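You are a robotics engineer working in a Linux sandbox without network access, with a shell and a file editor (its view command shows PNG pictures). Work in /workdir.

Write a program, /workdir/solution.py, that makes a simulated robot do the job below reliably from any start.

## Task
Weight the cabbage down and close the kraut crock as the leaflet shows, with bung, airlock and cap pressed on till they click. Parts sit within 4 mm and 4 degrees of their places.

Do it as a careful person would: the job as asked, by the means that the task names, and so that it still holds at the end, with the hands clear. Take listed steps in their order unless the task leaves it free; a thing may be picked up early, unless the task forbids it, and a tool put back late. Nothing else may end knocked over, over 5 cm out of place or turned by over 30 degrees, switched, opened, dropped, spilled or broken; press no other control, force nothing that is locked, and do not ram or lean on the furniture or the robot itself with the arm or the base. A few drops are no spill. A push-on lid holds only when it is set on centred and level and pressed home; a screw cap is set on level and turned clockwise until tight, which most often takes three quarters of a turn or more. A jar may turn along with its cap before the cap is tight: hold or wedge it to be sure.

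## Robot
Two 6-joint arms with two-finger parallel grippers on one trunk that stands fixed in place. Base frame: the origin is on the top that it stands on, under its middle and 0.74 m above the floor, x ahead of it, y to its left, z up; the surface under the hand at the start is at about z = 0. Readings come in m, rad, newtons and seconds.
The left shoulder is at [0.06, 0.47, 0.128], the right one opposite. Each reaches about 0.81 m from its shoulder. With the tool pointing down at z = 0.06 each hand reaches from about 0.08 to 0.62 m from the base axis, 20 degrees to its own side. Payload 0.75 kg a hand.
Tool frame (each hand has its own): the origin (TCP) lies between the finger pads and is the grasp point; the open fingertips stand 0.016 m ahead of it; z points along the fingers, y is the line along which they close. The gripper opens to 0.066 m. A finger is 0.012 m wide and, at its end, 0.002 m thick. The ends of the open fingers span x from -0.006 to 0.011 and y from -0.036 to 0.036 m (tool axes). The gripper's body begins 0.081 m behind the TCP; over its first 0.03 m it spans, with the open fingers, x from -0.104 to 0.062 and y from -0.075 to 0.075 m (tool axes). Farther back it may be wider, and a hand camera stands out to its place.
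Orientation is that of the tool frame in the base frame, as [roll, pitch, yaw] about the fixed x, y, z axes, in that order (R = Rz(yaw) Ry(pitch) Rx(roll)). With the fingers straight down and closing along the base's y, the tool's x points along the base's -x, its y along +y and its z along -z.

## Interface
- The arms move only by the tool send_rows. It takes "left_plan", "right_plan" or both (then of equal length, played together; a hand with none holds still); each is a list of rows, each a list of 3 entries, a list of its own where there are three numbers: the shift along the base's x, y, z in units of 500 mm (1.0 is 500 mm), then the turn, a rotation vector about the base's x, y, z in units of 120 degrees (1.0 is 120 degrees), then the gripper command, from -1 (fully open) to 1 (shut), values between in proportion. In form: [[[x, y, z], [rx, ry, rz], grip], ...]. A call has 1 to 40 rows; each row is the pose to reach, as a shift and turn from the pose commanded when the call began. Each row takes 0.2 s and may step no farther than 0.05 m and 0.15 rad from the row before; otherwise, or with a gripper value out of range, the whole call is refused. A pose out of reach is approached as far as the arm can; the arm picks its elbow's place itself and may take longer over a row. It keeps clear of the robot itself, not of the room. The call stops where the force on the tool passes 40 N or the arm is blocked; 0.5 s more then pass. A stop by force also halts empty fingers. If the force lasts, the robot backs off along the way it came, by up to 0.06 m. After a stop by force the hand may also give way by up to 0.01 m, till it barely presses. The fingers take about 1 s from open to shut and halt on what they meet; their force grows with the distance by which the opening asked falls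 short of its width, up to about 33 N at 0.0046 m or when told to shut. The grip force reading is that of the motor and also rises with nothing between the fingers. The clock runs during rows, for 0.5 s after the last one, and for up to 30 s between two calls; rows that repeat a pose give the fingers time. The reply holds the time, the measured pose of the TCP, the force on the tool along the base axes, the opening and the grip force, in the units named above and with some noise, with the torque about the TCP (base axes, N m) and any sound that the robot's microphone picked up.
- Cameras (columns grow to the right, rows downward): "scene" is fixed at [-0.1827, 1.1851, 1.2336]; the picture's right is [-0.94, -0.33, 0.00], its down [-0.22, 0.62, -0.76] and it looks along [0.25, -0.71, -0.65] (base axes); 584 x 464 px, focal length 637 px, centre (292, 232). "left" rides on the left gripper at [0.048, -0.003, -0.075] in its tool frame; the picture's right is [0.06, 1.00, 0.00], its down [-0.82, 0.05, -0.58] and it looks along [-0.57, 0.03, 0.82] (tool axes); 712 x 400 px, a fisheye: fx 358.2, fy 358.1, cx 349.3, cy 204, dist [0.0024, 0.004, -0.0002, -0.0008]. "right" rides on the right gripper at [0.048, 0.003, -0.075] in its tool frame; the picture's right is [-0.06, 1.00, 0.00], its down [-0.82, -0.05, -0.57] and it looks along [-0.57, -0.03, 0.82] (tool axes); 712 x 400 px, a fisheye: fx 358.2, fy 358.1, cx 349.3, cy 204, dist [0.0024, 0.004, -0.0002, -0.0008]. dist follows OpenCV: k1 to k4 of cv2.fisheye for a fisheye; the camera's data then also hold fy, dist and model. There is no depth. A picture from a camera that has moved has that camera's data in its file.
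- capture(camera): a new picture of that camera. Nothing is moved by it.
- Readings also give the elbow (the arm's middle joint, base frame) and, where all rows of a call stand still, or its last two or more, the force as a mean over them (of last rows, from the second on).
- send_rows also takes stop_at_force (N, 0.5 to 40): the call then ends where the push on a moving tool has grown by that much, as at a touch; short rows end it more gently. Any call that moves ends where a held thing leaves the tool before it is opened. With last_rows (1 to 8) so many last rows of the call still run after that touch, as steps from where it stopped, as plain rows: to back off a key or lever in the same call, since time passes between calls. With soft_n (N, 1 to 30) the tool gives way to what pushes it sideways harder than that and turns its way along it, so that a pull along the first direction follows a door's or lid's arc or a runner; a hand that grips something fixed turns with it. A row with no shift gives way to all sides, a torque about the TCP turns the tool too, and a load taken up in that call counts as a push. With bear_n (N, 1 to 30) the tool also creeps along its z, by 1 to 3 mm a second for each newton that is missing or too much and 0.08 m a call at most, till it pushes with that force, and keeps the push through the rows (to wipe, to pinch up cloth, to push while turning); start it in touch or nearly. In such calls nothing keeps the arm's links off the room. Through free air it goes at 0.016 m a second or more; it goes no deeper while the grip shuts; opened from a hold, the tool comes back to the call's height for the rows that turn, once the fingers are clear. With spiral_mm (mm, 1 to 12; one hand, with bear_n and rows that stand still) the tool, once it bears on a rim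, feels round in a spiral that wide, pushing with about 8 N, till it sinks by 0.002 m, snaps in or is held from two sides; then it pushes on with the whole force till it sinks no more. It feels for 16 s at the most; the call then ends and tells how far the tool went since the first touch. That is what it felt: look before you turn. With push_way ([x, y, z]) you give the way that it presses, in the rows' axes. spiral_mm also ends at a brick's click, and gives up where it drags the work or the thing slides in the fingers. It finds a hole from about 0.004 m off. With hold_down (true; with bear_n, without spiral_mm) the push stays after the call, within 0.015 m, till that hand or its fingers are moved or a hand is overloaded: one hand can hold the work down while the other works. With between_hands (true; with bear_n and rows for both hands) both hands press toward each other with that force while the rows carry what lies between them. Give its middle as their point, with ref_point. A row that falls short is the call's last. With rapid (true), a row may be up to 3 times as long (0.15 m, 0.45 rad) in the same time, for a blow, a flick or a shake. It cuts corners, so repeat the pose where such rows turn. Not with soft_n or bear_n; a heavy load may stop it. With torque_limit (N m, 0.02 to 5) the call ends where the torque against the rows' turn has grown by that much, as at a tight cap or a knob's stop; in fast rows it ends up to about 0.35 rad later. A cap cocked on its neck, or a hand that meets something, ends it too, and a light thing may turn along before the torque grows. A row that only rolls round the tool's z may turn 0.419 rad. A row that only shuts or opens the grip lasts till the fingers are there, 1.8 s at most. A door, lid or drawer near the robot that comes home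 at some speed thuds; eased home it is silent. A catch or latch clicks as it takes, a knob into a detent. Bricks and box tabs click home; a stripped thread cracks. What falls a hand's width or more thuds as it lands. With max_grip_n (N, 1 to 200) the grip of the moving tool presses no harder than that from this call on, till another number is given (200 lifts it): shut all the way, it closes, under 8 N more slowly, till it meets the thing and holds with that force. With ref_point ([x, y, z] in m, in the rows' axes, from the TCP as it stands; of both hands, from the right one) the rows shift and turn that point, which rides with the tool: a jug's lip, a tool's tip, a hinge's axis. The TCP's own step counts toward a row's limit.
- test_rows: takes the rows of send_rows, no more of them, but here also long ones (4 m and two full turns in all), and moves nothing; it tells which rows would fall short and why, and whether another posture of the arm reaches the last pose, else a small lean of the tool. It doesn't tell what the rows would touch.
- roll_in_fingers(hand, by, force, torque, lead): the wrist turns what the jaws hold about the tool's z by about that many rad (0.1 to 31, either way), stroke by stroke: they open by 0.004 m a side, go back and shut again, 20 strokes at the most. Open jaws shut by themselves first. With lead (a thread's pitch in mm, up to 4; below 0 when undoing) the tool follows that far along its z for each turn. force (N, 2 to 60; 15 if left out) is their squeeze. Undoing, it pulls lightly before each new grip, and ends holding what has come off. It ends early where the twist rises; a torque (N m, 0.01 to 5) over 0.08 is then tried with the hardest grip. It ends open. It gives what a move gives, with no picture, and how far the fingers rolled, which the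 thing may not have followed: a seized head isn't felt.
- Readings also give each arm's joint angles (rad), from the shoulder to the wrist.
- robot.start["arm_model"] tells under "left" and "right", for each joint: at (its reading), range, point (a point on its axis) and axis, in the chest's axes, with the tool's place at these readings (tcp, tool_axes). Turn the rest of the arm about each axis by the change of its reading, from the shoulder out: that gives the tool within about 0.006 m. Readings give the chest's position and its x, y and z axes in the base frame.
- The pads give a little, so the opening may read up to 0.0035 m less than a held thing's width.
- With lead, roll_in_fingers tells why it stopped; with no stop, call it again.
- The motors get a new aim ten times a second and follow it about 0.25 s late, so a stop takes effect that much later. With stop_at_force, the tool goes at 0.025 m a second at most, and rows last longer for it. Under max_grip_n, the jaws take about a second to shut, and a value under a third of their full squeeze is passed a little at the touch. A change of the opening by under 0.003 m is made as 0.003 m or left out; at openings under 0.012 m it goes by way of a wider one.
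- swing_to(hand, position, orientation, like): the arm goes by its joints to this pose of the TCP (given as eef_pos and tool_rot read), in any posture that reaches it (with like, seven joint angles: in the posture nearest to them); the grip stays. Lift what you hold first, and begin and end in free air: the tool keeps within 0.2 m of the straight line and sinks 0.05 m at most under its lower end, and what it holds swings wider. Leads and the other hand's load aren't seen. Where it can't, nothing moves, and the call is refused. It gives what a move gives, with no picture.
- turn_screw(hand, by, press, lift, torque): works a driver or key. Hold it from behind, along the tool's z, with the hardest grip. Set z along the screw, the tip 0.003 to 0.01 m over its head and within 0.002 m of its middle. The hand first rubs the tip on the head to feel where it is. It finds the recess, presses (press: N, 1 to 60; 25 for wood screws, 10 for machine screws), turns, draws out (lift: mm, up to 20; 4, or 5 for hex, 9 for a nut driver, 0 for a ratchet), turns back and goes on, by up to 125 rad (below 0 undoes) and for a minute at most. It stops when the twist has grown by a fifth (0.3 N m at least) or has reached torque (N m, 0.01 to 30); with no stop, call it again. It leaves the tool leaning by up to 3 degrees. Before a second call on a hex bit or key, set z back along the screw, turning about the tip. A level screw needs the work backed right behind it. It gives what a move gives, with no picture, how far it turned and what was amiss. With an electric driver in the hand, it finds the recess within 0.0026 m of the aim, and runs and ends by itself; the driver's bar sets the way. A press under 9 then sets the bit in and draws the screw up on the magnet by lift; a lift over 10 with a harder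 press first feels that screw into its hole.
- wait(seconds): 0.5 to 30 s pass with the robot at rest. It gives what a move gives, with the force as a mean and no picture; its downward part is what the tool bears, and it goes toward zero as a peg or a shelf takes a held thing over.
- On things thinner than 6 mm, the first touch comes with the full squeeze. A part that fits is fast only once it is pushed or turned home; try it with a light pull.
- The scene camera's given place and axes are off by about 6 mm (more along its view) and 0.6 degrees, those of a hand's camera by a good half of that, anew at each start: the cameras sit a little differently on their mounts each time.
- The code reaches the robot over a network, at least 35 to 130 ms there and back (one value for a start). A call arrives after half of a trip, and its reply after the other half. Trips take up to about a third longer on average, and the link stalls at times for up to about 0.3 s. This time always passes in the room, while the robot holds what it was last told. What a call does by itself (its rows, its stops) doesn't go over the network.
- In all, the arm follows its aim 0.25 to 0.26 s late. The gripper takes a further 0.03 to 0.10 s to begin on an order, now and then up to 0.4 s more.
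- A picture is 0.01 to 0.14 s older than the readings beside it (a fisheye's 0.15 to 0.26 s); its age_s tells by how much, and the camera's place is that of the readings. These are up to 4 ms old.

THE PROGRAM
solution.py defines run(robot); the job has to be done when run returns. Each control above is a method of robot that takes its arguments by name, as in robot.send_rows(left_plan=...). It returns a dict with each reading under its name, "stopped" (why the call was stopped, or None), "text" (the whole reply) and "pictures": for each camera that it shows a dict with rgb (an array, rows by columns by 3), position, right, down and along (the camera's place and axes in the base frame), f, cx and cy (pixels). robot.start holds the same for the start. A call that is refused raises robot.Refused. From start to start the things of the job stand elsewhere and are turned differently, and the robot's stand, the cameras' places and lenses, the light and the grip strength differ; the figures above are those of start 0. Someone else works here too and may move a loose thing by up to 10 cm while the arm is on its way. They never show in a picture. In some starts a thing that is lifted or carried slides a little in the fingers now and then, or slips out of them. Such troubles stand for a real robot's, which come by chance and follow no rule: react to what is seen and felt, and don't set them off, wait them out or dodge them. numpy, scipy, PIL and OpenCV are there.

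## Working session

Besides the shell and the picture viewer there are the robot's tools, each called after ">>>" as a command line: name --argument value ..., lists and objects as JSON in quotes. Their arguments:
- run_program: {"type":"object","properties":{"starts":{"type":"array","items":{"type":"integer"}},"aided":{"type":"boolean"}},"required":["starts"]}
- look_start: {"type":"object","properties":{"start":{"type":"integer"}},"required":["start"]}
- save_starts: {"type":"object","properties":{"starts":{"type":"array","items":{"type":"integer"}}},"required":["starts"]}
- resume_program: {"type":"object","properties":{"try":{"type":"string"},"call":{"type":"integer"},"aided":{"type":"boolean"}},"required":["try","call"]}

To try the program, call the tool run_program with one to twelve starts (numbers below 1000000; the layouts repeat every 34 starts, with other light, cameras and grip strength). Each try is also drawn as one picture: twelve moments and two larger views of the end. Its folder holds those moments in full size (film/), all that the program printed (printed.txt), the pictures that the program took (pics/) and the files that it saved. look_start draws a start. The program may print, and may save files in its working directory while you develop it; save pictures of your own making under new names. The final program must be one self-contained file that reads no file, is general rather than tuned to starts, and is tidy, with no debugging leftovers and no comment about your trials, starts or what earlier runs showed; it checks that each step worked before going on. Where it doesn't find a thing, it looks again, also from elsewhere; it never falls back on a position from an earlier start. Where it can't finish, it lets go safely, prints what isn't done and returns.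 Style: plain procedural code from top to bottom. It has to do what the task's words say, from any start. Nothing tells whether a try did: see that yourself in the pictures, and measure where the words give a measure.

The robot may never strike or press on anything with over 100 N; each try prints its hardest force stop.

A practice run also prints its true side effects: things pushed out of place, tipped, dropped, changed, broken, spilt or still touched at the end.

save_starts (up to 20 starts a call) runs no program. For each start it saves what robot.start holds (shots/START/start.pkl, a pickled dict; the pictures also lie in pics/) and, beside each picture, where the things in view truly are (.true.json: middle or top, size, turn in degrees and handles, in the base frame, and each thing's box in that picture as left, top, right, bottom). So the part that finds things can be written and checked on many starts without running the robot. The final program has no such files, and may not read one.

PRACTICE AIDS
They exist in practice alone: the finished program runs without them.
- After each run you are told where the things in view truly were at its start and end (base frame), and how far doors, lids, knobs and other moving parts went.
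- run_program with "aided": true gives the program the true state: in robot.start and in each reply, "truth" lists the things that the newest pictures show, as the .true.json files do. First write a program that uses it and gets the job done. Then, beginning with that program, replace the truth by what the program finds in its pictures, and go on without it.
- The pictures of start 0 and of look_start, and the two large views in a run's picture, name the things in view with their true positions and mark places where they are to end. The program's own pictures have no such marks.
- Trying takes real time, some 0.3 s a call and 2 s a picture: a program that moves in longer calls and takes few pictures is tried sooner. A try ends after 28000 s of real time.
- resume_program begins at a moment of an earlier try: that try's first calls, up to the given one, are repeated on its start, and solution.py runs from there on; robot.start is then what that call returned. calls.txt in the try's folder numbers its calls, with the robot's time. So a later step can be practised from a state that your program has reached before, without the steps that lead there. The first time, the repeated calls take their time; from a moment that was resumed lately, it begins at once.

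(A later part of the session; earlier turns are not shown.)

```bash
cd /workdir; cat src/30_hand.py src/35_vision.py
```

```text
# ---------------------------------------------------------------- the robot's own shape

OPEN = 0.066
MOUNT = {"left": frame(turn((-0.49023, -0.46170, 1.45984)), (0.04822, -0.00281, -0.07504)),
         "right": frame(turn((-0.46881, -0.49813, 1.57469)), (0.04797, 0.00305, -0.07359))}
# Sections of a finger from its tip back: z, least and greatest x, inner and outer face.
FINGER = np.array([[0.0163, -0.0016, 0.0095, 0.0000, 0.0020],
                   [0.0110, -0.0034, 0.0104, 0.0004, 0.0039],
                   [0.0056, -0.0053, 0.0113, 0.0008, 0.0058],
                   [-0.0050, -0.0090, 0.0135, 0.0016, 0.0105],
                   [-0.0125, -0.0115, 0.0152, 0.0022, 0.0137],
                   [-0.0200, -0.0140, 0.0170, 0.0027, 0.0170],
                   [-0.0350, -0.0195, 0.0250, 0.0038, 0.0235],
                   [-0.0500, -0.0270, 0.0320, 0.0050, 0.0270],
                   [-0.0700, -0.0240, 0.0240, 0.0060, 0.0270]])
# Balls (x, y, z, radius) that cover the rail, the two camera housings and the wrist.
PALM = np.array([(0, y, -0.088, 0.024) for y in np.linspace(-0.06, 0.06, 7)]
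                + [(0.048, 0, -0.078, 0.015), (0.03, 0, -0.085, 0.012), (-0.055, 0, -0.122, 0.018),
                   (-0.092, -0.01, -0.11, 0.029), (-0.092, 0.01, -0.11, 0.029),
                   (-0.01, 0, -0.125, 0.036), (-0.005, 0, -0.16, 0.04), (0, 0, -0.2, 0.042)])


def finger_corners(width, side):
    return np.array([(x, side * (width / 2 + y), z)
                     for z, *section in FINGER for x in section[:2] for y in section[2:]])


def finger_solids(width):
    return [hull(finger_corners(width, side)) for side in (1, -1)]


def arm_balls(hand, joints):
    """Centres and radii of balls that cover the arm and the hand, without the fingers."""
    tool, _, points = chain(base(hand), joints)
    shoulder, elbow, wrist = (points[..., [k], :] for k in (1, 2, 3))
    along = np.linspace(0.15, 1, 6)[:, None]
    centres = [moved(tool, PALM[:, :3]), shoulder + (elbow - shoulder) * along, wrist + (elbow - wrist) * along]
    return np.concatenate(centres, -2), np.r_[PALM[:, 3], [0.04] * 12]


def other(hand):
    return HANDS[1 - HANDS.index(hand)]


# ---------------------------------------------------------------- what is known, and how well
# The arms' joint offsets, the cameras' mounts and the things' poses are unknowns of one
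# least-squares problem, which takes in every sighting of a thing in a hand's picture.

world = SimpleNamespace()


def unknown(prior, **more):
    """Six more unknowns with this prior covariance."""
    first = len(world.covariance)
    world.covariance = block_diag(world.covariance, prior)
    world.unknowns.append(SimpleNamespace(value=np.zeros(6), weight=inv(prior), slot=slice(first, first + 6), **more))
    return world.unknowns[-1]


def site(anchor, prior, holder=None):
    """An uncertain pose near the anchor, in the base frame or in the holder's tool frame."""
    return unknown(prior, anchor=anchor, holder=holder)


def local_error(read):
    """What the joint offsets leave unexplained near one posture."""
    return unknown(np.diag(np.square([0.0005, 0.0006, 0.0006, 0.0015, 0.0015, 0.0015])), near=read)


def begin(robot):
    vars(world).update(robot=robot, arms={}, things={}, sightings=[], unknowns=[], covariance=np.zeros((0, 0)))
    for hand in HANDS:
        world.arms[hand] = SimpleNamespace(
            offsets=unknown(np.diag((np.array([0.7, 0.7, 0.7, 2.5, 2.5, 2.5]) * DEG) ** 2)),
            base=site(SHOULDER[hand], spread(0.004, 0.7)), mount=site(MOUNT[hand], spread(0.0025, 0.25), hand),
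            local=local_error(np.zeros(6)),
            opening=OPEN, load=None)
        add_thing(hand + " arm's base", "arm base", frame(origin=SHOULDER[hand][:3, 3] * (1, 1, 0)))
    add_thing("trunk", "trunk", frame())
    take_readings(robot.start)


def take_readings(reply):
    for hand, arm in world.arms.items():
        rotation = Rotation.from_euler("xyz", reply[hand + "_tool_rot"]).as_matrix()
        arm.read = solve_chain(SHOULDER[hand], frame(rotation, reply[hand + "_eef_pos"]))
        arm.width, arm.squeeze = reply[hand + "_width"], reply[hand + "_grasp_force"]
        arm.force = np.array(reply[hand + "_contact_force"])


def add_thing(name, kind, pose, prior=spread(0.01, 5)):
    world.things[name] = SimpleNamespace(name=name, kind=kind, shape=SHAPES[kind], site=site(pose, prior))
    return world.things[name]


def joints(hand, arms=None):
    """The true joint angles: the readings corrected by the calibration."""
    arm = (arms or world.arms)[hand]
    return arm.read + arm.offsets.value + arm.local.value


def own_pose(place):
    return nudged(place.anchor, place.value)


def base(hand):
    return own_pose(world.arms[hand].base)


def tool_at(hand, posture):
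    return chain(base(hand), posture)[0]


def joints_for(hand, pose):
    return solve_chain(base(hand), pose)


def tool(hand):
    return tool_at(hand, joints(hand))


def pose_of(thing):
    return (tool(thing.site.holder) if thing.site.holder else np.eye(4)) @ own_pose(thing.site)


def locate(place, arms):
    """A site's pose in the base frame, and how it moves with each unknown."""
    slopes, parent = np.zeros((6, len(world.covariance))), np.eye(4)
    if place.holder:
        arm = arms[place.holder]
        parent, axes, points = chain(base(place.holder), joints(place.holder, arms))
        slopes[:, arm.base.slot] = twist(np.eye(3), points[0])
        slopes[:, arm.offsets.slot] = slopes[:, arm.local.slot] = np.hstack([np.cross(points, axes), axes]).T
    pose = parent @ own_pose(place)
    slopes[:, place.slot] = twist(parent[:3, :3], pose[:3, 3])
    return pose, slopes


def seen_from(hand, place, arms):
    """A site's pose in a camera's frame, and how it moves with each unknown."""
    camera, camera_slopes = locate(arms[hand].mount, arms)
    pose, slopes = locate(place, arms)
    return inv(camera) @ pose, inv(twist(camera[:3, :3], pose[:3, 3])) @ (slopes - camera_slopes)


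def residual(sighting):
    """By how many standard deviations a sighting differs from what is known, and the slopes of that."""
    pose, slopes = seen_from(sighting.hand, sighting.site, sighting.arms)
    return sighting.target - sighting.root @ step_to(sighting.pose, pose), sighting.root @ slopes


def correct(step):
    for block in world.unknowns:
        block.value = block.value + step[block.slot]


def take_in(sighting):
    """One Kalman step for a new sighting."""
    miss, slopes = residual(sighting)
    gain = world.covariance @ slopes.T @ inv(slopes @ world.covariance @ slopes.T + np.eye(6))
    world.covariance = world.covariance - gain @ (slopes @ world.covariance)
    world.sightings.append(sighting)
    correct(gain @ miss)


def calibrate():
    """A Gauss-Newton step on all unknowns; sightings that disagree with the rest lose their weight."""
    if world.sightings:
        misses, slopes = map(np.array, zip(*map(residual, world.sightings)))
        trust = 1 / np.sqrt(1 + np.sum(misses ** 2, 1, keepdims=True) / 16)
        misses, slopes = np.concatenate(trust * misses), np.concatenate(trust[..., None] * slopes)
        prior = block_diag(*(block.weight for block in world.unknowns))
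        world.covariance = inv(prior + slopes.T @ slopes)
        correct(world.covariance @ (slopes.T @ misses - prior @ np.concatenate([block.value for block in world.unknowns])))


# ---------------------------------------------------------------- pictures

BORDER = 150
DICE = np.random.default_rng(0)


def develop(hand, shot):
    """A picture with its edge maps and with the state of both arms."""
    for arm in world.arms.values():
        if np.abs(arm.read - arm.local.near).max() > 0.15:
            arm.local = local_error(arm.read)
    image = cv2.GaussianBlur(shot["rgb"].astype(np.float32), (0, 0), 0.7)
    image += 0.6 * (image - image.mean(2, keepdims=True))
    across, down = (cv2.Sobel(image, -1, *order, scale=0.125) for order in ((1, 0), (0, 1)))
    xx, xy, yy = (np.sum(a * b, 2) for a, b in ((across, across), (across, down), (down, down)))
    steep = [np.sqrt(np.abs(xx * c * c + 2 * xy * c * s + yy * s * s))
             for c, s in turn(Z, np.arange(8) * np.pi / 8)[:, :2, 0].astype(np.float32)]
    clear = [np.maximum(steep[k] - steep[k - 4], 0) for k in range(8)]
    edginess = [np.pad(cv2.GaussianBlur(edge / (edge + 10), (0, 0), 1), BORDER) for edge in clear]
    return SimpleNamespace(hand=hand, rgb=shot["rgb"], image=image, edginess=edginess, dist=shot["dist"],
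                           focal=np.array([shot["f"], shot["fy"]]), centre=np.array([shot["cx"], shot["cy"]]),
                           arms={side: SimpleNamespace(**vars(arm)) for side, arm in world.arms.items()})


def look(hand):
    return develop(hand, world.robot.capture(camera=hand)["pictures"][hand])


def camera_of(picture):
    return locate(picture.arms[picture.hand].mount, picture.arms)[0]


def project(picture, points):
    """Pixels of points in the camera's frame."""
    radius = np.hypot(points[..., 0], points[..., 1]) + 1e-12
    angle = np.arctan2(radius, points[..., 2])
    bent = angle * np.polyval([*picture.dist[::-1], 1], angle ** 2)
    return points[..., :2] * (bent / radius)[..., None] * picture.focal + picture.centre


def rays_of(picture, pixels):
    """Sight lines of pixels in the camera's frame."""
    offset = (pixels - picture.centre) / picture.focal
    angle = bent = norm(offset, axis=-1, keepdims=True)
    for _ in range(3):
        angle = bent / np.polyval([*picture.dist[::-1], 1], angle ** 2)
    return np.concatenate([unit(offset) * np.sin(angle), np.cos(angle)], -1)


def sample(image, pixels):
    flat = pixels.reshape(len(pixels), -1, 2).astype(np.float32)
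    values = cv2.remap(image, flat[..., 0], flat[..., 1], cv2.INTER_LINEAR, borderMode=cv2.BORDER_REPLICATE)
    return values.reshape(pixels.shape[:-1] + image.shape[2:])


def in_view(picture, points, apart_from=None):
    """Which points (camera's frame) lie in the picture, hidden neither by the robot nor by another thing."""
    pixels = project(picture, points)
    free = np.all((pixels > 3) & (pixels < np.array(picture.rgb.shape[1::-1]) - 4), 1)
    camera = camera_of(picture)
    points, eye = moved(camera, points), camera[:3, 3]
    bodies = [(tool_at(hand, joints(hand, picture.arms)), finger_solids(arm.width), 0.002)
              for hand, arm in picture.arms.items() if apart_from is None or apart_from.kind != "fingers"]
    bodies += [(pose_of(thing), thing.shape.solids, 0.001) for thing in world.things.values() if thing is not apart_from]
    for pose, solids, margin in bodies:
        local = moved(inv(pose), np.vstack([points, eye]))
        for solid in solids:
            if distance_to(solid, local[-1]) > margin:
                free &= ~hides(solid, local[:-1], local[-1], margin)
    centres, radii = arm_balls(other(picture.hand), joints(other(picture.hand), picture.arms))
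    ways = unit(points - eye)
    along = np.clip(ways @ (centres - eye).T, 0, norm(points - eye, axis=1)[:, None])
    return free & np.all(norm(eye + along[..., None] * ways[:, None] - centres, axis=2) > radii, 1)


# ---------------------------------------------------------------- fitting a shape's edges to a picture

def facing_edges(form, pose):
    """The edges that a shape shows at this pose in the camera's frame."""
    eye = inv(pose)[:3, 3]
    edges = np.vstack([form.edges] + [flanks(*cylinder, eye) for cylinder in form.cylinders])
    for solid in form.solids:
        edges = edges[~hides(solid, edges[:, :3], eye, -0.0005)]
    return np.vstack([edges] + [horizon(*ball, eye) for ball in form.balls])


def drawn(picture, edges, pose):
    """Pixels and normals of edge points, and how far these shift along the normals with a step of the pose."""
    points = moved(pose, edges[:, :3])
    pixels = project(picture, points)
    rates = (project(picture, points[:, None] + 1e-6 * np.eye(3)) - pixels[:, None]) / 1e-6
    tangents = unit(np.einsum("nk,nkp->np", edges[:, 3:] @ pose[:3, :3].T, rates))
    normals = tangents[:, ::-1] * (1, -1)
    rates = np.einsum("nkp,np->nk", rates, normals)
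    return pixels, normals, np.hstack([rates, np.cross(points - pose[:3, 3], rates)])


def find_edges(picture, pixels, normals, reach):
    """Distance along each normal to the likeliest edge of the picture, and a weight for its clearness."""
    steps = np.arange(-reach - 1, reach + 1.1, 0.5)
    probes = pixels[:, None] + normals[:, None] * steps[:, None]
    aside = normals[:, None, ::-1] * (1, -1)
    before, on, after = (sample(picture.image, probes + k * aside) for k in (-1, 0, 1))
    profile = (before + on + after) / 3
    steep = norm(profile[:, 2:] - profile[:, :-2], axis=2)
    clear = np.maximum(steep - norm(after - before, axis=2)[:, 1:-1] / 2, 0)[:, 1:-1]
    peaks = (steep[:, 1:-1] >= steep[:, 2:]) & (steep[:, 1:-1] > steep[:, :-2])
    best = np.argmax(peaks * np.sqrt(clear) * np.exp(-(steps[2:-2] / reach) ** 2), 1)
    each = np.arange(len(pixels))
    a, b, c = (steep[each, best + k] for k in range(3))
    strength = (peaks * clear)[each, best]
    return (steps[2:-2][best] + np.clip(0.25 * (a - c) / np.minimum(a - 2 * b + c, -1e-6), -0.3, 0.3),
            strength ** 2 / (strength ** 2 + 7 ** 2))


def likely_poses(picture, edges, expected, covariance):
    """The poses within the uncertainty at which most edges agree, the best one first."""
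    pixels, _, slopes = drawn(picture, edges, expected)
    middle = edges[:, :3].mean(0, keepdims=True)
    point = moved(expected, middle)
    centre = project(picture, point)[0]
    rates = (project(picture, point + 1e-6 * np.eye(3)) - centre).T / 1e-6
    rates = np.hstack([rates, np.cross(point - expected[:3, 3], rates)])
    scatter = rates @ covariance @ rates.T
    gain = covariance @ rates.T @ inv(scatter)
    reach = int(min(3.5 * np.sqrt(np.linalg.eigvalsh(scatter)[-1]) + 3, BORDER))
    shifts = np.stack(np.meshgrid(*[np.arange(-reach, reach + 1)] * 2), -1)
    penalty = 0.004 * np.sum(shifts @ inv(scatter + np.eye(2)) * shifts, -1, dtype=np.float32)

    def placed(step, shift):
        for _ in range(3):
            step = step + gain @ (centre + shift - project(picture, moved(nudged(expected, step), middle))[0])
        return nudged(expected, step)

    # Shifts across the picture are searched in full; size and turn are sampled.
    rest = covariance - gain @ rates @ covariance
    count = int(min(3 * np.mean(np.sum(slopes @ rest * slopes, 1)), 40))
    scored = []
    for step in [np.zeros(6), *DICE.multivariate_normal(np.zeros(6), 1.5 * rest, count, check_valid="ignore")]:
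        pixels, normals, _ = drawn(picture, edges, placed(step, 0))
        pixels = np.clip(np.round(pixels).astype(int), 0, np.array(picture.rgb.shape[1::-1]) - 1) + BORDER
        ways = np.round(np.arctan2(normals[:, 1], normals[:, 0]) * 8 / np.pi).astype(int) % 8
        score = sum(picture.edginess[way][v - reach:v + reach + 1, u - reach:u + reach + 1]
                    for (u, v), way in zip(pixels, ways)) / len(edges) - penalty
        scored.append((score.max(), placed(step, shifts.reshape(-1, 2)[score.argmax()])))
    return [pose for _, pose in sorted(scored, key=lambda pair: -pair[0])]


def shown_edges(picture, thing, pose):
    """The thing's edges that the picture should show, and their share of all that face the camera."""
    facing = facing_edges(thing.shape, pose)
    edges = facing[in_view(picture, moved(pose, facing[:, :3]), thing)]
    return edges, len(edges) / max(len(facing), 1) * (len(edges) > 12)


def refine(picture, thing, pose, expected, covariance):
    """Draw a pose onto the picture's edges; gives a sighting."""
    weight = inv(covariance)
    for reach in (4, 3, 2, 1.5, 1.5):
        if reach in (4, 2):
            edges, share = shown_edges(picture, thing, pose)
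            if share < 0.15:
                return None
        pixels, normals, slopes = drawn(picture, edges, pose)
        gaps, clearness = find_edges(picture, pixels, normals, reach)
        step = np.zeros(6)
        for width in reach * np.array([1, 0.6, 0.4, 0.3]):
            trust = clearness / (1 + ((gaps - slopes @ step) / width) ** 2) / (0.4 * reach) ** 2
            step = np.linalg.solve(weight + slopes.T * trust @ slopes,
                                   slopes.T @ (trust * gaps) - weight @ step_to(expected, pose))
        start, pose = pose, nudged(pose, step)
    # Blur and glare make things look a little larger or smaller, and rounded edges move with the light.
    size = norm(pixels - pixels.mean(0), axis=1).mean()
    depth = np.r_[pose[:3, 3] * 0.2 / size, 0, 0, 0]
    rows = np.linalg.qr(np.sqrt(trust)[:, None] * np.column_stack([slopes, gaps]), mode="r")[:6]
    blur = rows[:, :6] @ (np.outer(depth, depth) + spread(0.00015, 10 / size)) @ rows[:, :6].T
    rows = np.linalg.solve(np.linalg.cholesky(np.eye(6) + blur), rows)
    surprise = step_to(expected, pose)
    return SimpleNamespace(hand=picture.hand, arms=picture.arms, site=thing.site, pose=start,
                           root=rows[:, :6], target=rows[:, 6], found=pose, pixels=pixels, share=share,
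                           quality=np.mean(clearness * np.exp(-((gaps - slopes @ step) / 0.9) ** 2)),
                           surprise=surprise @ weight @ surprise)


def fit(picture, thing, expected, covariance):
    """The best fit of a thing near its expected pose; None if too little of it is in view."""
    edges, share = shown_edges(picture, thing, expected)
    if share < 0.15:
        return None
    fits = [refine(picture, thing, pose, expected, covariance)
            for pose in likely_poses(picture, edges, expected, covariance)[:3]]
    return max(filter(None, fits), key=lambda sighting: sighting.quality, default=None)


def sight(picture, thing):
    """Fit a thing where the present knowledge expects it."""
    expected, slopes = seen_from(picture.hand, thing.site, picture.arms)
    return fit(picture, thing, expected, slopes @ world.covariance @ slopes.T + spread(0.0005, 0.5))


def accept(sighting):
    """Take a convincing sighting into the calibration."""
    good = sighting is not None and sighting.quality > 0.33 and sighting.surprise < 40
    if good:
        take_in(sighting)
    return good


def rehearse(thing, pictures):
    """How well the thing at its present site fits each picture; what is known stays as it was."""
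    kept, covariance, values = len(world.sightings), world.covariance, [block.value for block in world.unknowns]
    sightings = (sight(picture, thing) for picture in pictures)
    qualities = np.array([sighting.quality if accept(sighting) else 0.2 for sighting in sightings])
    world.sightings, world.covariance = world.sightings[:kept], covariance
    for block, value in zip(world.unknowns, values):
        block.value = value
    return qualities


def observe(hand, *wanted):
    """Take a picture and fit the wanted things and other parts near by; gives those that were seen."""
    picture = look(hand)
    eye = camera_of(picture)[:3, 3]
    others = [thing for thing in world.things.values() if thing.kind in ("crock", *HOLDS)
              and not any(thing is first for first in wanted) and norm(pose_of(thing)[:3, 3] - eye) < 0.4]
    seen = []
    for thing in [*wanted, *others]:
        sighting = sight(picture, thing)
        if sighting and sighting.share > (0.15 if any(thing is first for first in wanted) else 0.5) and accept(sighting):
            seen.append(thing.name)
    calibrate()
    return seen
```

```bash
cd /workdir; cat src/40_motion.py src/50_find.py
```

```text
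# ---------------------------------------------------------------- clearance

def room_around(points, radii=0, skip=()):
    """Distance of balls from the table and from every thing that is not in a hand."""
    room = points[..., 2].copy()
    for thing in world.things.values():
        if not thing.site.holder and not any(thing is skipped for skipped in skip):
            pose = pose_of(thing)
            local = (points - pose[:3, 3]) @ pose[:3, :3]
            near = np.sum(local ** 2, -1) < (thing.shape.extent + 0.09) ** 2
            for solid in thing.shape.solids:
                room[near] = np.minimum(room[near], distance_to(solid, local[near]))
    return room - radii


def finger_points(width):
    return np.vstack([finger_corners(width, 1), finger_corners(width, -1)])


def arm_room(hand, postures, skip=()):
    """Room around the arm and the palm: from things, from its own upper arm and from the other arm."""
    centres, radii = arm_balls(hand, postures)
    palm, upper_arm = centres[..., :len(PALM), None, :], centres[..., None, len(PALM):len(PALM) + 6, :]
    own = (norm(palm - upper_arm, axis=-1) - PALM[:, 3:]).min((-1, -2)) - 0.04
    return np.minimum(room_around(centres[..., np.r_[:len(PALM), len(PALM) + 3:len(radii)], :],
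                                  radii[np.r_[:len(PALM), len(PALM) + 3:len(radii)]], skip).min(-1), own)


def room_between_arms(hand, postures, other_posture):
    def balls(side, posture):
        centres, radii = arm_balls(side, posture)
        tips = moved(tool_at(side, posture), corners((0,), (-0.03, 0.03), (0, -0.04)))
        return np.concatenate([centres, tips], -2), np.r_[radii, 0.02, 0.032, 0.02, 0.032]

    (mine, radii), (theirs, _) = balls(hand, postures), balls(other(hand), other_posture)
    return (norm(mine[..., None, :] - theirs, axis=-1) - radii[:, None] - radii).min((-1, -2))


def rooms(hand, postures):
    """Room around the arm, the fingers and the load, and from the other arm, per posture."""
    arm, tools = world.arms[hand], tool_at(hand, postures)
    load = moved(own_pose(arm.load.site), arm.load.shape.skin) if arm.load else np.zeros((1, 3))
    return np.stack([arm_room(hand, postures), room_around(moved(tools, finger_points(arm.width))).min(-1),
                     room_around(moved(tools, load)).min(-1),
                     room_between_arms(hand, postures, joints(other(hand))) - 0.015], -1)


# ---------------------------------------------------------------- moving

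# Per joint: the lag that friction causes, the sag per metre of lever, and the give per newton metre.
PLAY = np.array([0.0025, 0.008, 0.004, 0.0015, 0.0025, 0.001])
SAG = np.array([0, 0.04, 0.025, 0.085, 0.04, 0])
GIVE = np.array([0, 0.0022, 0.0022, 0.01, 0.006, 0])


class Trouble(Exception):
    """A step that did not work out."""


def lever(hand, read, along):
    """How far a point on the tool's axis rises with each joint."""
    tool_pose, axes, points = chain(SHOULDER[hand], read)
    return np.cross(axes, tool_pose[:3, 3] + along * tool_pose[:3, 2] - points)[:, 2]


def send(hand, aims, **options):
    """Play joint aims, one to a row; gives the last reply."""
    arm, aims = world.arms[hand], list(aims)
    while aims:
        start, rows = chain(SHOULDER[hand], arm.aim)[0], []
        while aims and len(rows) < 40 and (not rows or norm(rows[-1][1]) < 1.3):
            arm.aim = aims.pop(0)
            step = step_to(start, chain(SHOULDER[hand], arm.aim)[0])
            rows.append([(step[:3] / 0.5).tolist(), (step[3:] / (120 * DEG)).tolist(), 1 - 2 * arm.opening / OPEN])
        reply = world.robot.send_rows(**{hand + "_plan": rows}, **options)
        take_readings(reply)
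        if reply["stopped"] or "out of reach" in reply["text"]:
            resume(hand)
            raise Trouble(f"the {hand} arm was stopped: {reply['stopped'] or 'out of reach'}")
    return reply


def resume(hand):
    """Command the arm to where it stands, so that its aim is known again."""
    arm = world.arms[hand]
    arm.aim, arm.lead, arm.bias = arm.read + SAG * lever(hand, arm.read, -0.1), np.zeros(6), np.zeros(6)
    pose = chain(SHOULDER[hand], arm.aim)[0]
    take_readings(world.robot.swing_to(hand=hand, position=pose[:3, 3].tolist(),
                                       orientation=Rotation.from_matrix(pose[:3, :3]).as_euler("xyz").tolist()))


def follow(hand, postures, push=None):
    """Move through true postures, aiming beyond them by what sag, friction and a downward push take."""
    arm, aims, start = world.arms[hand], [], joints(hand)
    error, lead, last = start - arm.read, arm.lead, start
    for posture in postures:
        lead = lead + (np.sign(posture - last) * PLAY - lead) * np.minimum(np.abs(posture - last) / 0.004, 1)
        offset = SAG * lever(hand, posture - error, -0.1) - (push or 0) * GIVE * lever(hand, posture - error, 0.01)
        aims.append(posture - error + offset + lead + arm.bias)
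        last = posture
    reply = send(hand, aims + aims[-1:])
    if push is None:
        # A joint that moved lags by its friction; what else is off goes into the bias.
        lag = arm.aim - arm.read - offset - arm.bias
        held = np.abs(joints(hand) - start) < 0.003
        lead = np.where(held, np.clip(lag, -PLAY, PLAY), lead)
        arm.bias = np.clip(arm.bias + 0.35 * (lag - lead), -0.015, 0.015)
    arm.lead = lead
    return reply


def eased(count):
    share = np.arange(1, count + 1)[:, None] / count
    return share ** 2 * (3 - 2 * share)


def row_count(steps, pace):
    return int(1.5 * max(norm(steps[..., :3], axis=-1).max() / pace, norm(steps[..., 3:], axis=-1).max() / 0.125)) + 1


def glide(hand, goal, pace=0.012, push=None):
    """Move the tool in a straight line; pace is in metres a row."""
    start = tool(hand)
    step = step_to(start, goal)
    postures = joints_for(hand, np.array([nudged(start, part) for part in step * eased(row_count(step, pace))]))
    if joint_room(postures).min() < min(joint_room(joints(hand)), 0) - 0.1:
        raise Trouble(f"the {hand} arm can't go straight there")
    return follow(hand, postures, push)


def settle(hand, goal, tolerance=0.001):
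    """Bring the tool to rest at the goal."""
    for _ in range(5):
        miss = step_to(tool(hand), goal)
        if norm(miss[:3] * (1, 1, 0.5)) < tolerance and norm(miss[3:]) < 12 * tolerance:
            break
        glide(hand, goal)


def leg_is_free(hand, start, end):
    """A joint move is free if it keeps a good distance, or near its ends at least theirs."""
    count = int(np.abs((end - start) * (0.6, 0.6, 0.5, 0.25, 0.25, 0.12)).sum() / 0.012) + 3
    postures = np.linspace(start, end, count)
    room, tips = rooms(hand, postures), tool_at(hand, postures)[:, :3, 3]
    needed = [room[k] - 0.003 + 0.15 * norm(tips - tips[k], axis=1)[:, None] for k in (0, -1)]
    return bool(np.all(room > np.minimum(np.minimum(*needed), 0.025)))


def route(hand, goal):
    """Corners of a free joint path from the present posture to the goal."""
    start = joints(hand)
    if leg_is_free(hand, start, goal):
        return [start, goal]

    def exits(posture):
        pose = tool_at(hand, posture)
        inward = unit((base(hand)[:3, 3] - pose[:3, 3]) * (1, 1, 0))
        shifts = [up * Z + back * inward for up in (0.04, 0.1, 0.17, 0.25) for back in (0, 0.06, 0.13, -0.06)]
        found = [joints_for(hand, shifted(pose, shift)) for shift in shifts]
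        found += [posture + (0, -a, b, 0, 0, 0) for a in (0.2, 0.45, 0.7) for b in (-0.3, 0, 0.3)]
        return [posture] + [q for q in found if joint_room(q) > -0.05 and leg_is_free(hand, posture, q)]

    firsts, lasts = exits(start), exits(goal)
    paths = sorted(([start, a, b, goal] for a in firsts for b in lasts),
                   key=lambda path: norm(np.diff(path, axis=0)[:, :3], axis=1).sum())
    for path in paths:
        if leg_is_free(hand, path[1], path[2]):
            return [q for k, q in enumerate(path) if k == 0 or norm(q - path[k - 1]) > 1e-6]
    raise Trouble(f"the {hand} arm finds no free way")


def sweep(hand, path):
    """Move along a joint path, easing in and out at each corner."""
    postures = []
    for start, end in zip(path, path[1:]):
        poses = tool_at(hand, np.linspace(start, end, 9))
        steps = np.array([step_to(a, b) for a, b in zip(poses, poses[1:])]) * 8
        postures += list(start + (end - start) * eased(row_count(steps, 0.025 if world.arms[hand].load else 0.038)))
    return follow(hand, postures + postures[-1:])


def travel(hand, goal):
    return sweep(hand, route(hand, goal))


def grip(hand, opening, **options):
    """Set the fingers' opening and give them time to get there."""
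    arm = world.arms[hand]
    arm.opening = opening
    return send(hand, [arm.aim] * 4, **options)


def viewpoints(hand, target, distance, elevation, azimuth, roll, off_axis):
    """Tool poses whose camera sees the target from the given sides, off_axis from the tool's z."""
    sight_line = turn(Z, azimuth) @ turn(Y, np.pi / 2 + np.asarray(elevation)) @ turn(Z, roll)
    rotation = sight_line @ turn(Y, off_axis)
    eye = target - sight_line[..., 2] * np.asarray(distance)[..., None]
    return frame(rotation, eye - rotation @ MOUNT[hand][:3, 3])


# ---------------------------------------------------------------- finding the things

# Postures of the left arm, high over the table, whose pictures cover its half; the right arm mirrors them.
SURVEY = np.array([[0.4, -0.5, 1.7, 0, 1.95, 0], [-0.1, -0.25, 1.45, -0.15, 1.9, 0.5], [-0.45, -0.6, 1.85, 0, 2, -0.3],
                   [-0.8, -0.1, 1.3, 0.15, 1.9, -0.4], [-1.1, -0.15, 1.35, -0.15, 1.95, 0.3],
                   [-1.35, -0.6, 1.85, 0, 2, 0.3], [-0.8, -0.5, 1.7, 0.2, 1.95, -0.3]])
MIRROR = {"left": 1, "right": np.array([-1, 1, 1, -1, 1, -1])}

CELL = 0.005
TABLE = corners(np.arange(-0.06, 0.76, CELL), np.arange(-0.85, 0.85, CELL), (0,)).reshape(164, -1, 3)


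def signs(tint, middle, radii, tilts=(0,), period=0):
    return SimpleNamespace(tint=np.array(tint), middle=np.array(middle), radii=radii, tilts=tilts, period=period)


# What gives a thing away: a patch whose colour differs from the table's by this tint (log of red over green, of green
# over blue and of brightness), with its middle and its radii; the tilts it may rest at; the turn after which it looks alike.
SIGNS = {"crock": signs((-0.12, -0.03, 0.2), (0, 0, 0.09), (0, 0.075)),
         "lid": signs((-0.1, -0.08, 0.4), (0, 0, 0.013), (0, 0.068)),
         "gasket": signs((0.63, 0.11, -0.07), (0, 0, 0.003), (0.062, 0.074)),
         "follower": signs((0.01, 0.15, 0.38), (0, 0, 0.007), (0, 0.055), period=60),
         "cabbage": signs((-0.28, 0.18, 0.29), (0, 0, 0.068), (0, 0.07)),
         "leaflet": signs((-0.13, -0.13, 0.59), (0, -0.06, 0.07), (0, 0.1), period=360),
         "tamper": signs((0.1, 0.28, 0.15), (0, 0, 0.045), (0, 0.04)),
         "salt box": signs((0.11, -0.04, -0.32), (0, 0, 0.11), (0, 0.06), period=180),
         "block": signs((0.02, 0.15, 0.39), (0, 0, 0.03), (0, 0.035), period=180),
         "rest": signs((0.07, 0.21, 0.21), (0, 0, 0.005), (0, 0.05), period=180),
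         "weight": signs((0.23, 0.18, -0.42), (0, 0.028, 0.016), (0, 0.03), period=360),
         "cap": signs((0.02, 1.0, 0.15), (0, 0, 0.008), (0, 0.02)),
         "float": signs((0.9, 0.02, -0.29), (0, 0, 0.018), (0, 0.012), (0, 90)),
         "bung": signs((-0.13, -0.2, -0.63), (0, 0, 0.017), (0, 0.015), (0, 180, 70, 90)),
         "airlock": signs((-0.2, -0.2, 0.45), (0, 0, 0.052), (0, 0.02), (90,))}


def colours_at(picture, points):
    """Colours that the picture shows at points near its camera, and which of them it shows."""
    points = moved(inv(camera_of(picture)), points)
    shown = (norm(points, axis=-1) < 0.65) & (points[..., 2] > 0.1)
    shown[shown] = in_view(picture, points[shown])
    logs = np.log(sample(cv2.GaussianBlur(picture.rgb, (0, 0), 1), project(picture, points)) + 8.0)
    return logs @ np.array([[1, 0, 1 / 3], [-1, 1, 1 / 3], [0, -1, 1 / 3]]), shown


def spots_of(kind, height, pictures):
    """Places at this height where the pictures agree on a patch like the kind's, with their strength, best first."""
    (inner, outer), tint = SIGNS[kind].radii, SIGNS[kind].tint * (1, 1, 0.25)
    total, views = np.zeros((2, *TABLE.shape[:2]))
    for picture in pictures:
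        colours, shown = colours_at(picture, TABLE + height * Z)
        if shown.sum() > 200:
            off = (colours - np.median(colours[shown], 0)) * (1, 1, 0.25) - tint
            total += shown * np.exp(-3 * np.sum(off ** 2, -1) / (tint @ tint))
            views += shown
    reach = np.arange(-int(outer / CELL) - 5, int(outer / CELL) + 6) * CELL
    radius = np.hypot(reach[:, None], reach)
    patch, around = (inner <= radius) & (radius <= outer), (outer + CELL < radius) & (radius < reach[-1])
    strength = cv2.filter2D(total / (views + 0.3), -1, patch / patch.sum() - 0.7 * around / around.sum())
    peaks = (strength >= cv2.dilate(strength, np.ones((len(reach) // 2, len(reach) // 2)))) & (strength > 0.03)
    return sorted(zip(strength[peaks], TABLE[peaks]), key=lambda pair: -pair[0])


def resting_poses(kind, tilt, floor):
    """The poses in which the kind may rest at this tilt, with its patch over the origin."""
    period = 360 if tilt % 180 else SIGNS[kind].period
    poses = frame(turn(Z, np.arange(0, period + 1e-3 * (period == 0), 15) * DEG) @ turn(Y, tilt * DEG))
    poses[:, :2, 3] = -(poses[:, :3, :3] @ SIGNS[kind].middle)[:, :2]
    poses[:, 2, 3] = floor - (moved(poses[0], SHAPES[kind].edges[:, :3])[:, 2].min() if tilt else 0)
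    return poses


def best_views(thing, pictures):
    """The pictures that show a fair part of the thing, those that show it best first."""
    merits = []
    for picture in pictures:
        pose = inv(camera_of(picture)) @ pose_of(thing)
        share = shown_edges(picture, thing, pose)[1] if norm(pose[:3, 3]) < 0.75 else 0
        merits.append((share > 0.3) * share / norm(pose[:3, 3]))
    return [pictures[k] for k in np.argsort(merits)[::-1] if merits[k] > 0]


def find(name, kind, pictures, floor=0):
    """Look for a thing that rests at this height; enters it and tells whether it was found."""
    world.things.pop(name, None)
    tilts, doubt = SIGNS[kind].tilts, 0.006 + 0.25 * SIGNS[kind].radii[1]
    spots = spots_of(kind, moved(resting_poses(kind, tilts[0], floor)[0], SIGNS[kind].middle[None])[0, 2], pictures)
    thing = add_thing(name, kind, frame(), spread((doubt, doubt, 0.0005), (0.4, 0.4, 7)))
    trials = []
    for strength, spot in spots[:8]:
        if trials and max(trial[0] for trial in trials) > 0.62 + 0.4 * strength:
            break
        for tilt in tilts:
            poses = shifted(resting_poses(kind, tilt, floor), spot)
            thing.site.anchor = poses[0]
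            views, firsts = best_views(thing, pictures)[:3], []
            for thing.site.anchor in poses if views else ():
                firsts.append(rehearse(thing, views[:1])[0])
            for thing.site.anchor in poses[np.argsort(firsts)[::-1][:3]] if views else ():
                qualities = rehearse(thing, views)
                trials.append(((qualities.sum() + 0.1) / (len(views) + 0.3) + 0.4 * strength, thing.site.anchor, qualities, strength))
    trials.sort(key=lambda trial: -trial[0])
    world.trials = trials
    if not trials or trials[0][0] < 0.37:
        del world.things[name]
        return False
    thing.site.anchor = trials[0][1]
    for picture in best_views(thing, pictures)[:6]:
        accept(sight(picture, thing))
    calibrate()
    return True
```

```bash
cd /workdir; cat src/60_grips.py src/70_handling.py exp/all1.py
```

```text
# ---------------------------------------------------------------- choosing how to hold a part

SPINS = frame(turn(Z, np.arange(24) * 15 * DEG))
APPROACH, GAP = 0.05, 0.005


def grips_of(thing):
    """Tool poses in the thing's frame that pinch it, and a cost for each."""
    width, points, depths = HOLDS[thing.kind]
    options = [(point, depth, flip, lean) for point in points for depth in depths
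               for flip in ((0, np.pi) if point[1] else (0,)) for lean in np.arange(-180, 180, 7.5) * DEG]
    grips = np.array([frame(turn(Z, flip) @ turn(Y, np.pi + lean), point) @ frame(origin=(-0.0035, 0, depth - FINGER[0, 0]))
                      for point, depth, flip, lean in options])
    costs = np.array([0.004 / depth for _, depth, _, _ in options])
    fingers, palm = moved(grips, finger_points(width + GAP)), moved(grips, PALM[:, :3])
    free = np.all([(distance_to(solid, fingers).min(1) > 0.001) & (distance_to(solid, palm) > PALM[:, 3] + 0.004).all(1)
                   for solid in thing.shape.solids], 0)
    return grips[free], costs[free]


def strain(hand, poses, ways_out, thing, gap):
    """A cost for holding the thing with the tool at these poses, come to along ways_out; infinite if it can't be."""
    costs = np.zeros(poses.shape[:-2])
    for share in (0, 1, 0.4):
        there = frame(poses[..., :3, :3], poses[..., :3, 3] + share * ways_out)
        postures = joints_for(hand, there)
        costs += 0.04 / np.maximum(joint_room(postures), 1e-9) + 0.15 / (postures[..., 2] - 0.19)
        left = costs < 50
        fingers = room_around(moved(there[left], finger_points(HOLDS[thing.kind][0] + 2 * gap)), skip=[thing]).min(-1)
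        body = arm_room(hand, postures[left], skip=[thing])
        costs[left] += 0.001 / np.maximum(fingers - 0.0008, 1e-9) + 0.005 / np.maximum(body - 0.006, 1e-9)
    return np.where(costs < 50, costs + 2 * (1 + poses[..., 2, 2]), np.inf)


def ways_to_pick(hand, thing, grips):
    """For each grip the best turn of the thing about its own axis, as the tool's pose, and its cost."""
    spins = SPINS[:1] if thing.kind == "weight" else SPINS
    poses = pose_of(thing) @ spins[:, None] @ grips
    costs = strain(hand, poses, -APPROACH * poses[..., :3, 2], thing, GAP) + 8 * np.abs(poses[..., 2, 1])
    return poses[costs.argmin(0), np.arange(len(grips))], costs.min(0)


def plans_for(hand, thing, goals):
    """For each goal pose the best way to bring the thing there with this hand."""
    grips, costs = grips_of(thing)
    picks, pick_costs = ways_to_pick(hand, thing, grips)
    usable = np.isfinite(pick_costs)
    if not usable.any():
        return [SimpleNamespace(cost=np.inf) for _ in goals]
    grips, picks, costs = grips[usable], picks[usable], (costs + pick_costs)[usable]
    costs = costs + strain(hand, goals[:, None] @ grips, hover_height(thing, goals[0]) * Z, thing, GAP / 2)
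    return [SimpleNamespace(hand=hand, pick=picks[k], place=goal @ grips[k], cost=row[k],
                            goal=goal @ grips[k] @ inv(picks[k]) @ pose_of(thing))
            for goal, row, k in zip(goals, costs, costs.argmin(1))]


def hover_height(thing, goal):
    """How far over its goal the thing is clear of everything beside it."""
    skin = moved(goal, thing.shape.skin)
    lifts = np.arange(0.012, 0.1, 0.002)
    return next((lift for lift in lifts if room_around(skin + lift * Z, skip=[thing]).min() > 0.011), lifts[-1])


# ---------------------------------------------------------------- placing the cameras

REST = np.array([0, -0.45, 1.5, 0, 1.9, 0])


def views_of(hand, target, distances, elevations, avoid=()):
    """Free postures from which the hand's camera sees the target, clear of the other arm's postures."""
    count = 3000
    poses = viewpoints(hand, target, DICE.uniform(*distances, count), DICE.uniform(*elevations, count) * DEG,
                       DICE.uniform(-np.pi, np.pi, count), DICE.uniform(-np.pi, np.pi, count), np.full(count, 22 * DEG))
    postures = joints_for(hand, poses)
    postures = postures[joint_room(postures) > 0.05]
    return postures[is_clear(hand, postures, target, avoid)]


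def is_clear(hand, postures, target, avoid):
    tools = tool_at(hand, postures)
    clear = (arm_room(hand, postures) > 0.025) & (room_around(moved(tools, finger_points(OPEN))).min(-1) > 0.025)
    eyes = moved(tools, MOUNT[hand][None, :3, 3])
    sight_lines = eyes + (target - eyes) * np.linspace(0, 0.6, 8)[:, None]
    clear &= room_around(sight_lines).min(-1) > 0.005
    for posture in avoid or [joints(other(hand))]:
        centres, radii = arm_balls(other(hand), posture)
        clear &= room_between_arms(hand, postures, posture) > 0.05
        clear &= np.all(norm(sight_lines[..., None, :] - centres, axis=-1) > radii + 0.02, axis=(-1, -2))
    return clear


def go_to_any(hand, postures):
    """Travel to the first of these postures that the arm finds a way to; tells whether there was one."""
    for posture in postures[:4]:
        try:
            path = route(hand, posture)
        except Trouble:
            continue
        sweep(hand, path)
        return True
    return False


def rest(hand):
    if np.abs(joints(hand) - REST).max() > 0.1:
        travel(hand, REST)


def study(hand, thing, count):
    """Look at a thing from postures that differ as much as may be, which calibrates the arm."""
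    target = moved(pose_of(thing), thing.shape.skin).mean(0)
    postures, taken = views_of(hand, target, (0.22, 0.34), (30, 85)), [joints(hand)]
    for _ in range(count):
        novelty = norm((postures[:, None] - taken) * (2, 2, 2, 2, 2, 0.7), axis=2).min(1)
        if go_to_any(hand, postures[np.argsort(-novelty)]):
            taken.append(joints(hand))
            observe(hand, thing)


def watch(hand, target, elevations, avoid):
    """Put the idle hand's camera where it sees the target while the other arm works."""
    pose = inv(tool(hand) @ MOUNT[hand]) @ np.r_[target, 1]
    eye = (tool(hand) @ MOUNT[hand])[:3, 3]
    if (abs(pose[0]) < 0.15 * pose[2] and -0.4 < pose[1] / pose[2] < 0 and pose[2] < 0.33
            and elevations[0] - 8 < 90 - angle_between(eye - target, Z) / DEG < elevations[1] + 8
            and is_clear(hand, joints(hand)[None], target, avoid)[0]):
        return True
    postures = views_of(hand, target, (0.19, 0.3), elevations, avoid)
    tools = tool_at(hand, postures)
    costs = 10 * norm(tools[:, :3, 3] - target, axis=1) - tools[:, 2, 0] * 0.3 + 0.05 / joint_room(postures)
    if go_to_any(hand, postures[np.argsort(costs)]):
        return True
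    rest(hand)
    return False


# ---------------------------------------------------------------- picking and placing

# How a part sits in the fingers, in the tool's axes: as it was gripped, or after sliding.
FIRM = spread((0.0007, 0.0004, 0.0007), (1, 1, 1.5))
SLID = spread((0.003, 0.0005, 0.004), (2.5, 8, 4))
STEP = 0.004


def resite(thing, pose, prior):
    """Start afresh on where a thing stands; what earlier sightings taught about the arms is kept."""
    thing.site = site(pose, prior)


def site_in_hand(hand, pose, prior):
    pivot = inv(twist(np.eye(3), pose[:3, 3])) @ twist(np.eye(3), 0.01 * Z)
    return site(pose, pivot @ prior @ pivot.T, hand)


def is_holding(hand):
    arm = world.arms[hand]
    width = HOLDS[arm.load.kind][0]
    return arm.squeeze > 5 and 0.45 * width < arm.width < width + 0.005


def check_hold(hand):
    """Raise Trouble if the load has left the fingers."""
    if not is_holding(hand):
        grip(hand, 0)
    if not is_holding(hand):
        raise Trouble(f"the {world.arms[hand].load.name} is not in the fingers")


def gauge(hand, cameras, *beside):
    """Measure how the load sits in the fingers; it counts as having slid only if that fits clearly better."""
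    thing, pictures = world.arms[hand].load, [look(camera) for camera in cameras]
    seen = [fixed for fixed in beside if [accept(sight(picture, fixed)) for picture in pictures].count(True)]
    before, trials = own_pose(thing.site), []
    for prior, handicap in ((FIRM, 0), (SLID, 0.05)):
        thing.site = site_in_hand(hand, before, prior)
        trials.append((rehearse(thing, pictures).mean() - handicap, thing.site))
    thing.site = max(trials, key=lambda trial: trial[0])[1]
    seen += [thing] * any([accept(sight(picture, thing)) for picture in pictures])
    calibrate()
    note('    gauge', [round(t[0], 2) for t in trials], thing.site.value * 1e3)
    return seen


def pick(plan, thing):
    hand, arm = plan.hand, world.arms[plan.hand]
    in_thing = inv(pose_of(thing)) @ plan.pick
    arm.opening = OPEN
    travel(hand, joints_for(hand, plan.pick @ frame(origin=-APPROACH * Z)))
    if thing.name not in observe(hand, thing):
        raise Trouble(f"the {thing.name} is not where it was")
    goal = pose_of(thing) @ in_thing
    arm.opening = HOLDS[thing.kind][0] + 2 * GAP
    for back in (0.025, 0.01, 0):
        glide(hand, goal @ frame(origin=-back * Z))
    settle(hand, goal)
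    grip(hand, 0)
    note('gripped', thing.name, arm.width, arm.squeeze, step_to(goal, tool(hand)) * 1e3)
    # The closing fingers bring the part to their middle.
    held = inv(tool(hand)) @ pose_of(thing)
    thing.site, arm.load = site_in_hand(hand, shifted(held, -(held @ in_thing)[1, 3] * Y), FIRM), thing
    check_hold(hand)
    glide(hand, shifted(tool(hand), 0.03 * Z))
    check_hold(hand)


def align(thing, goal, lift):
    """The tool pose that brings the held thing to this height over the goal."""
    return shifted(goal, lift * Z) @ inv(own_pose(thing.site))


def lower(hand, goal, force, past):
    """Lower the load in short steps until it clicks, bears with this force or is that far past the goal."""
    arm, push = world.arms[hand], 0
    for _ in range(60):
        height = (pose_of(arm.load) - goal)[2, 3]
        if height < -past:
            break
        reply = follow(hand, [joints_for(hand, align(arm.load, goal, height - STEP * (1 if force < 10 else 0.5)))] * 2, push)
        stuck = height - (pose_of(arm.load) - goal)[2, 3] < 0.001
        note('  lower', push, step_to(goal, pose_of(arm.load)) * 1e3, arm.force, arm.width, [l for l in reply['text'].split('\n') if not l.startswith(('left','right','chest','time'))])
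        if "click" in reply["text"]:
            return True
        if stuck and arm.force[2] > force + 5:
            break
        push = push + 3 if stuck else max(push - 2, 0)
    return False


def let_go(hand, lift):
    arm = world.arms[hand]
    thing = arm.load
    glide(hand, tool(hand), push=0)
    pose = pose_of(thing)
    grip(hand, min(HOLDS[thing.kind][0] + 1.6 * GAP, OPEN))
    resite(thing, pose, spread(0.002, 2))
    arm.load = None
    glide(hand, shifted(tool(hand), lift * Z))
STEPS=[('follower','crock',0.070,4),('weight1','follower',0.007,4),('weight2','follower',0.007,4),('gasket','crock',0.137,0),('lid','crock',0.1193,4),('bung','lid',0.0225,28),('airlock','bung',0.001,28),('float','airlock',0.061,0),('cap','airlock',0.072,28)]
def one(robot,name,on,z,force):
    T=world.things;t=T[name];hand='left' if t.kind in('follower','weight','gasket') else 'right'
    def seat(): return frame(origin=pose_of(T[on])[:3,3]+z*Z)
    goals=seat()@SPINS
    if name=='weight1':
        c=np.array([p.cost for p in plans_for(hand,t,goals)])+np.roll([p.cost for p in plans_for(hand,T['weight2'],goals)],12);goals=goals[[c.argmin()]]
    if name=='weight2': goals=(frame(turn(Z,np.pi+np.arctan2(*pose_of(T['weight1'])[1::-1,0])),seat()[:3,3]))[None]
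    plan=min(plans_for(hand,t,goals),key=lambda p:p.cost)
    print('==',name,'cost',round(plan.cost,1))
    lift=hover_height(t,plan.goal);place=plan.place
    note('lean',angle_between(plan.pick[:3,2],-Z)/DEG,angle_between(place[:3,2],-Z)/DEG,'xz',place[2,0],'lift',lift,joints_for(hand,plan.pick),joints_for(hand,place))
    avoid=[joints_for(hand,P) for P in(plan.pick,place,shifted(place,lift*Z))]
    if t.kind in('follower','lid'): rest(hand)
    w=watch(other(hand),seat()[:3,3]+0.02*Z,(45,60) if t.kind in('follower','weight') else (15,35),avoid);print('watch',w)
    pick(plan,t);gauge(hand,[hand]);compare(robot,name)
    G=lambda:frame(plan.goal[:3,:3],seat()[:3,3])
    travel(hand,joints_for(hand,align(t,G(),lift+0.005)));check_hold(hand)
    glide(hand,align(t,G(),lift))
    gauge(hand,[other(hand)]*w+[hand],T[on]);compare(robot,name)
    top=lift-0.007
    settle(hand,align(t,G(),top));note('aligned',step_to(G(),pose_of(t))*1e3)
    if force: print('click',lower(hand,G(),force,0.012))
    else: settle(hand,align(t,G(),0))
    if w: gauge(hand,[other(hand),hand],T[on]);compare(robot,name)
    let_go(hand,max(lift,0.03));grip(hand,OPEN);VERB[0]=1
    if name=='gasket': resite(t,shifted(pose_of(t),-0.0152*Z),spread(0.002,1))
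    if name=='float': resite(t,shifted(pose_of(t),-0.025*Z),spread(0.005,2))
    observe(hand,t)
    if w: observe(other(hand),t)
    VERB[0]=0;compare(robot,name)
def run(robot):
    robot=Rec(robot);begin(robot)
    try:
        aided_survey(robot);T=world.things
        for h in HANDS:
            study(h,T['crock'],4);rest(h)
        for step in STEPS:
            for attempt in range(3):
                try: one(robot,*step);break
                except Trouble as e:
                    print('TROUBLE',e);t=T[step[0]]
                    for h,a in world.arms.items():
                        if a.load:
                            if is_holding(h): raise
                            resite(t,pose_of(t),spread(.01,5));a.load=None;glide(h,shifted(tool(h),0.03*Z));grip(h,OPEN)
                    aided_refind(robot,t)
        for h in HANDS: rest(h)
    finally: robot.save()
```

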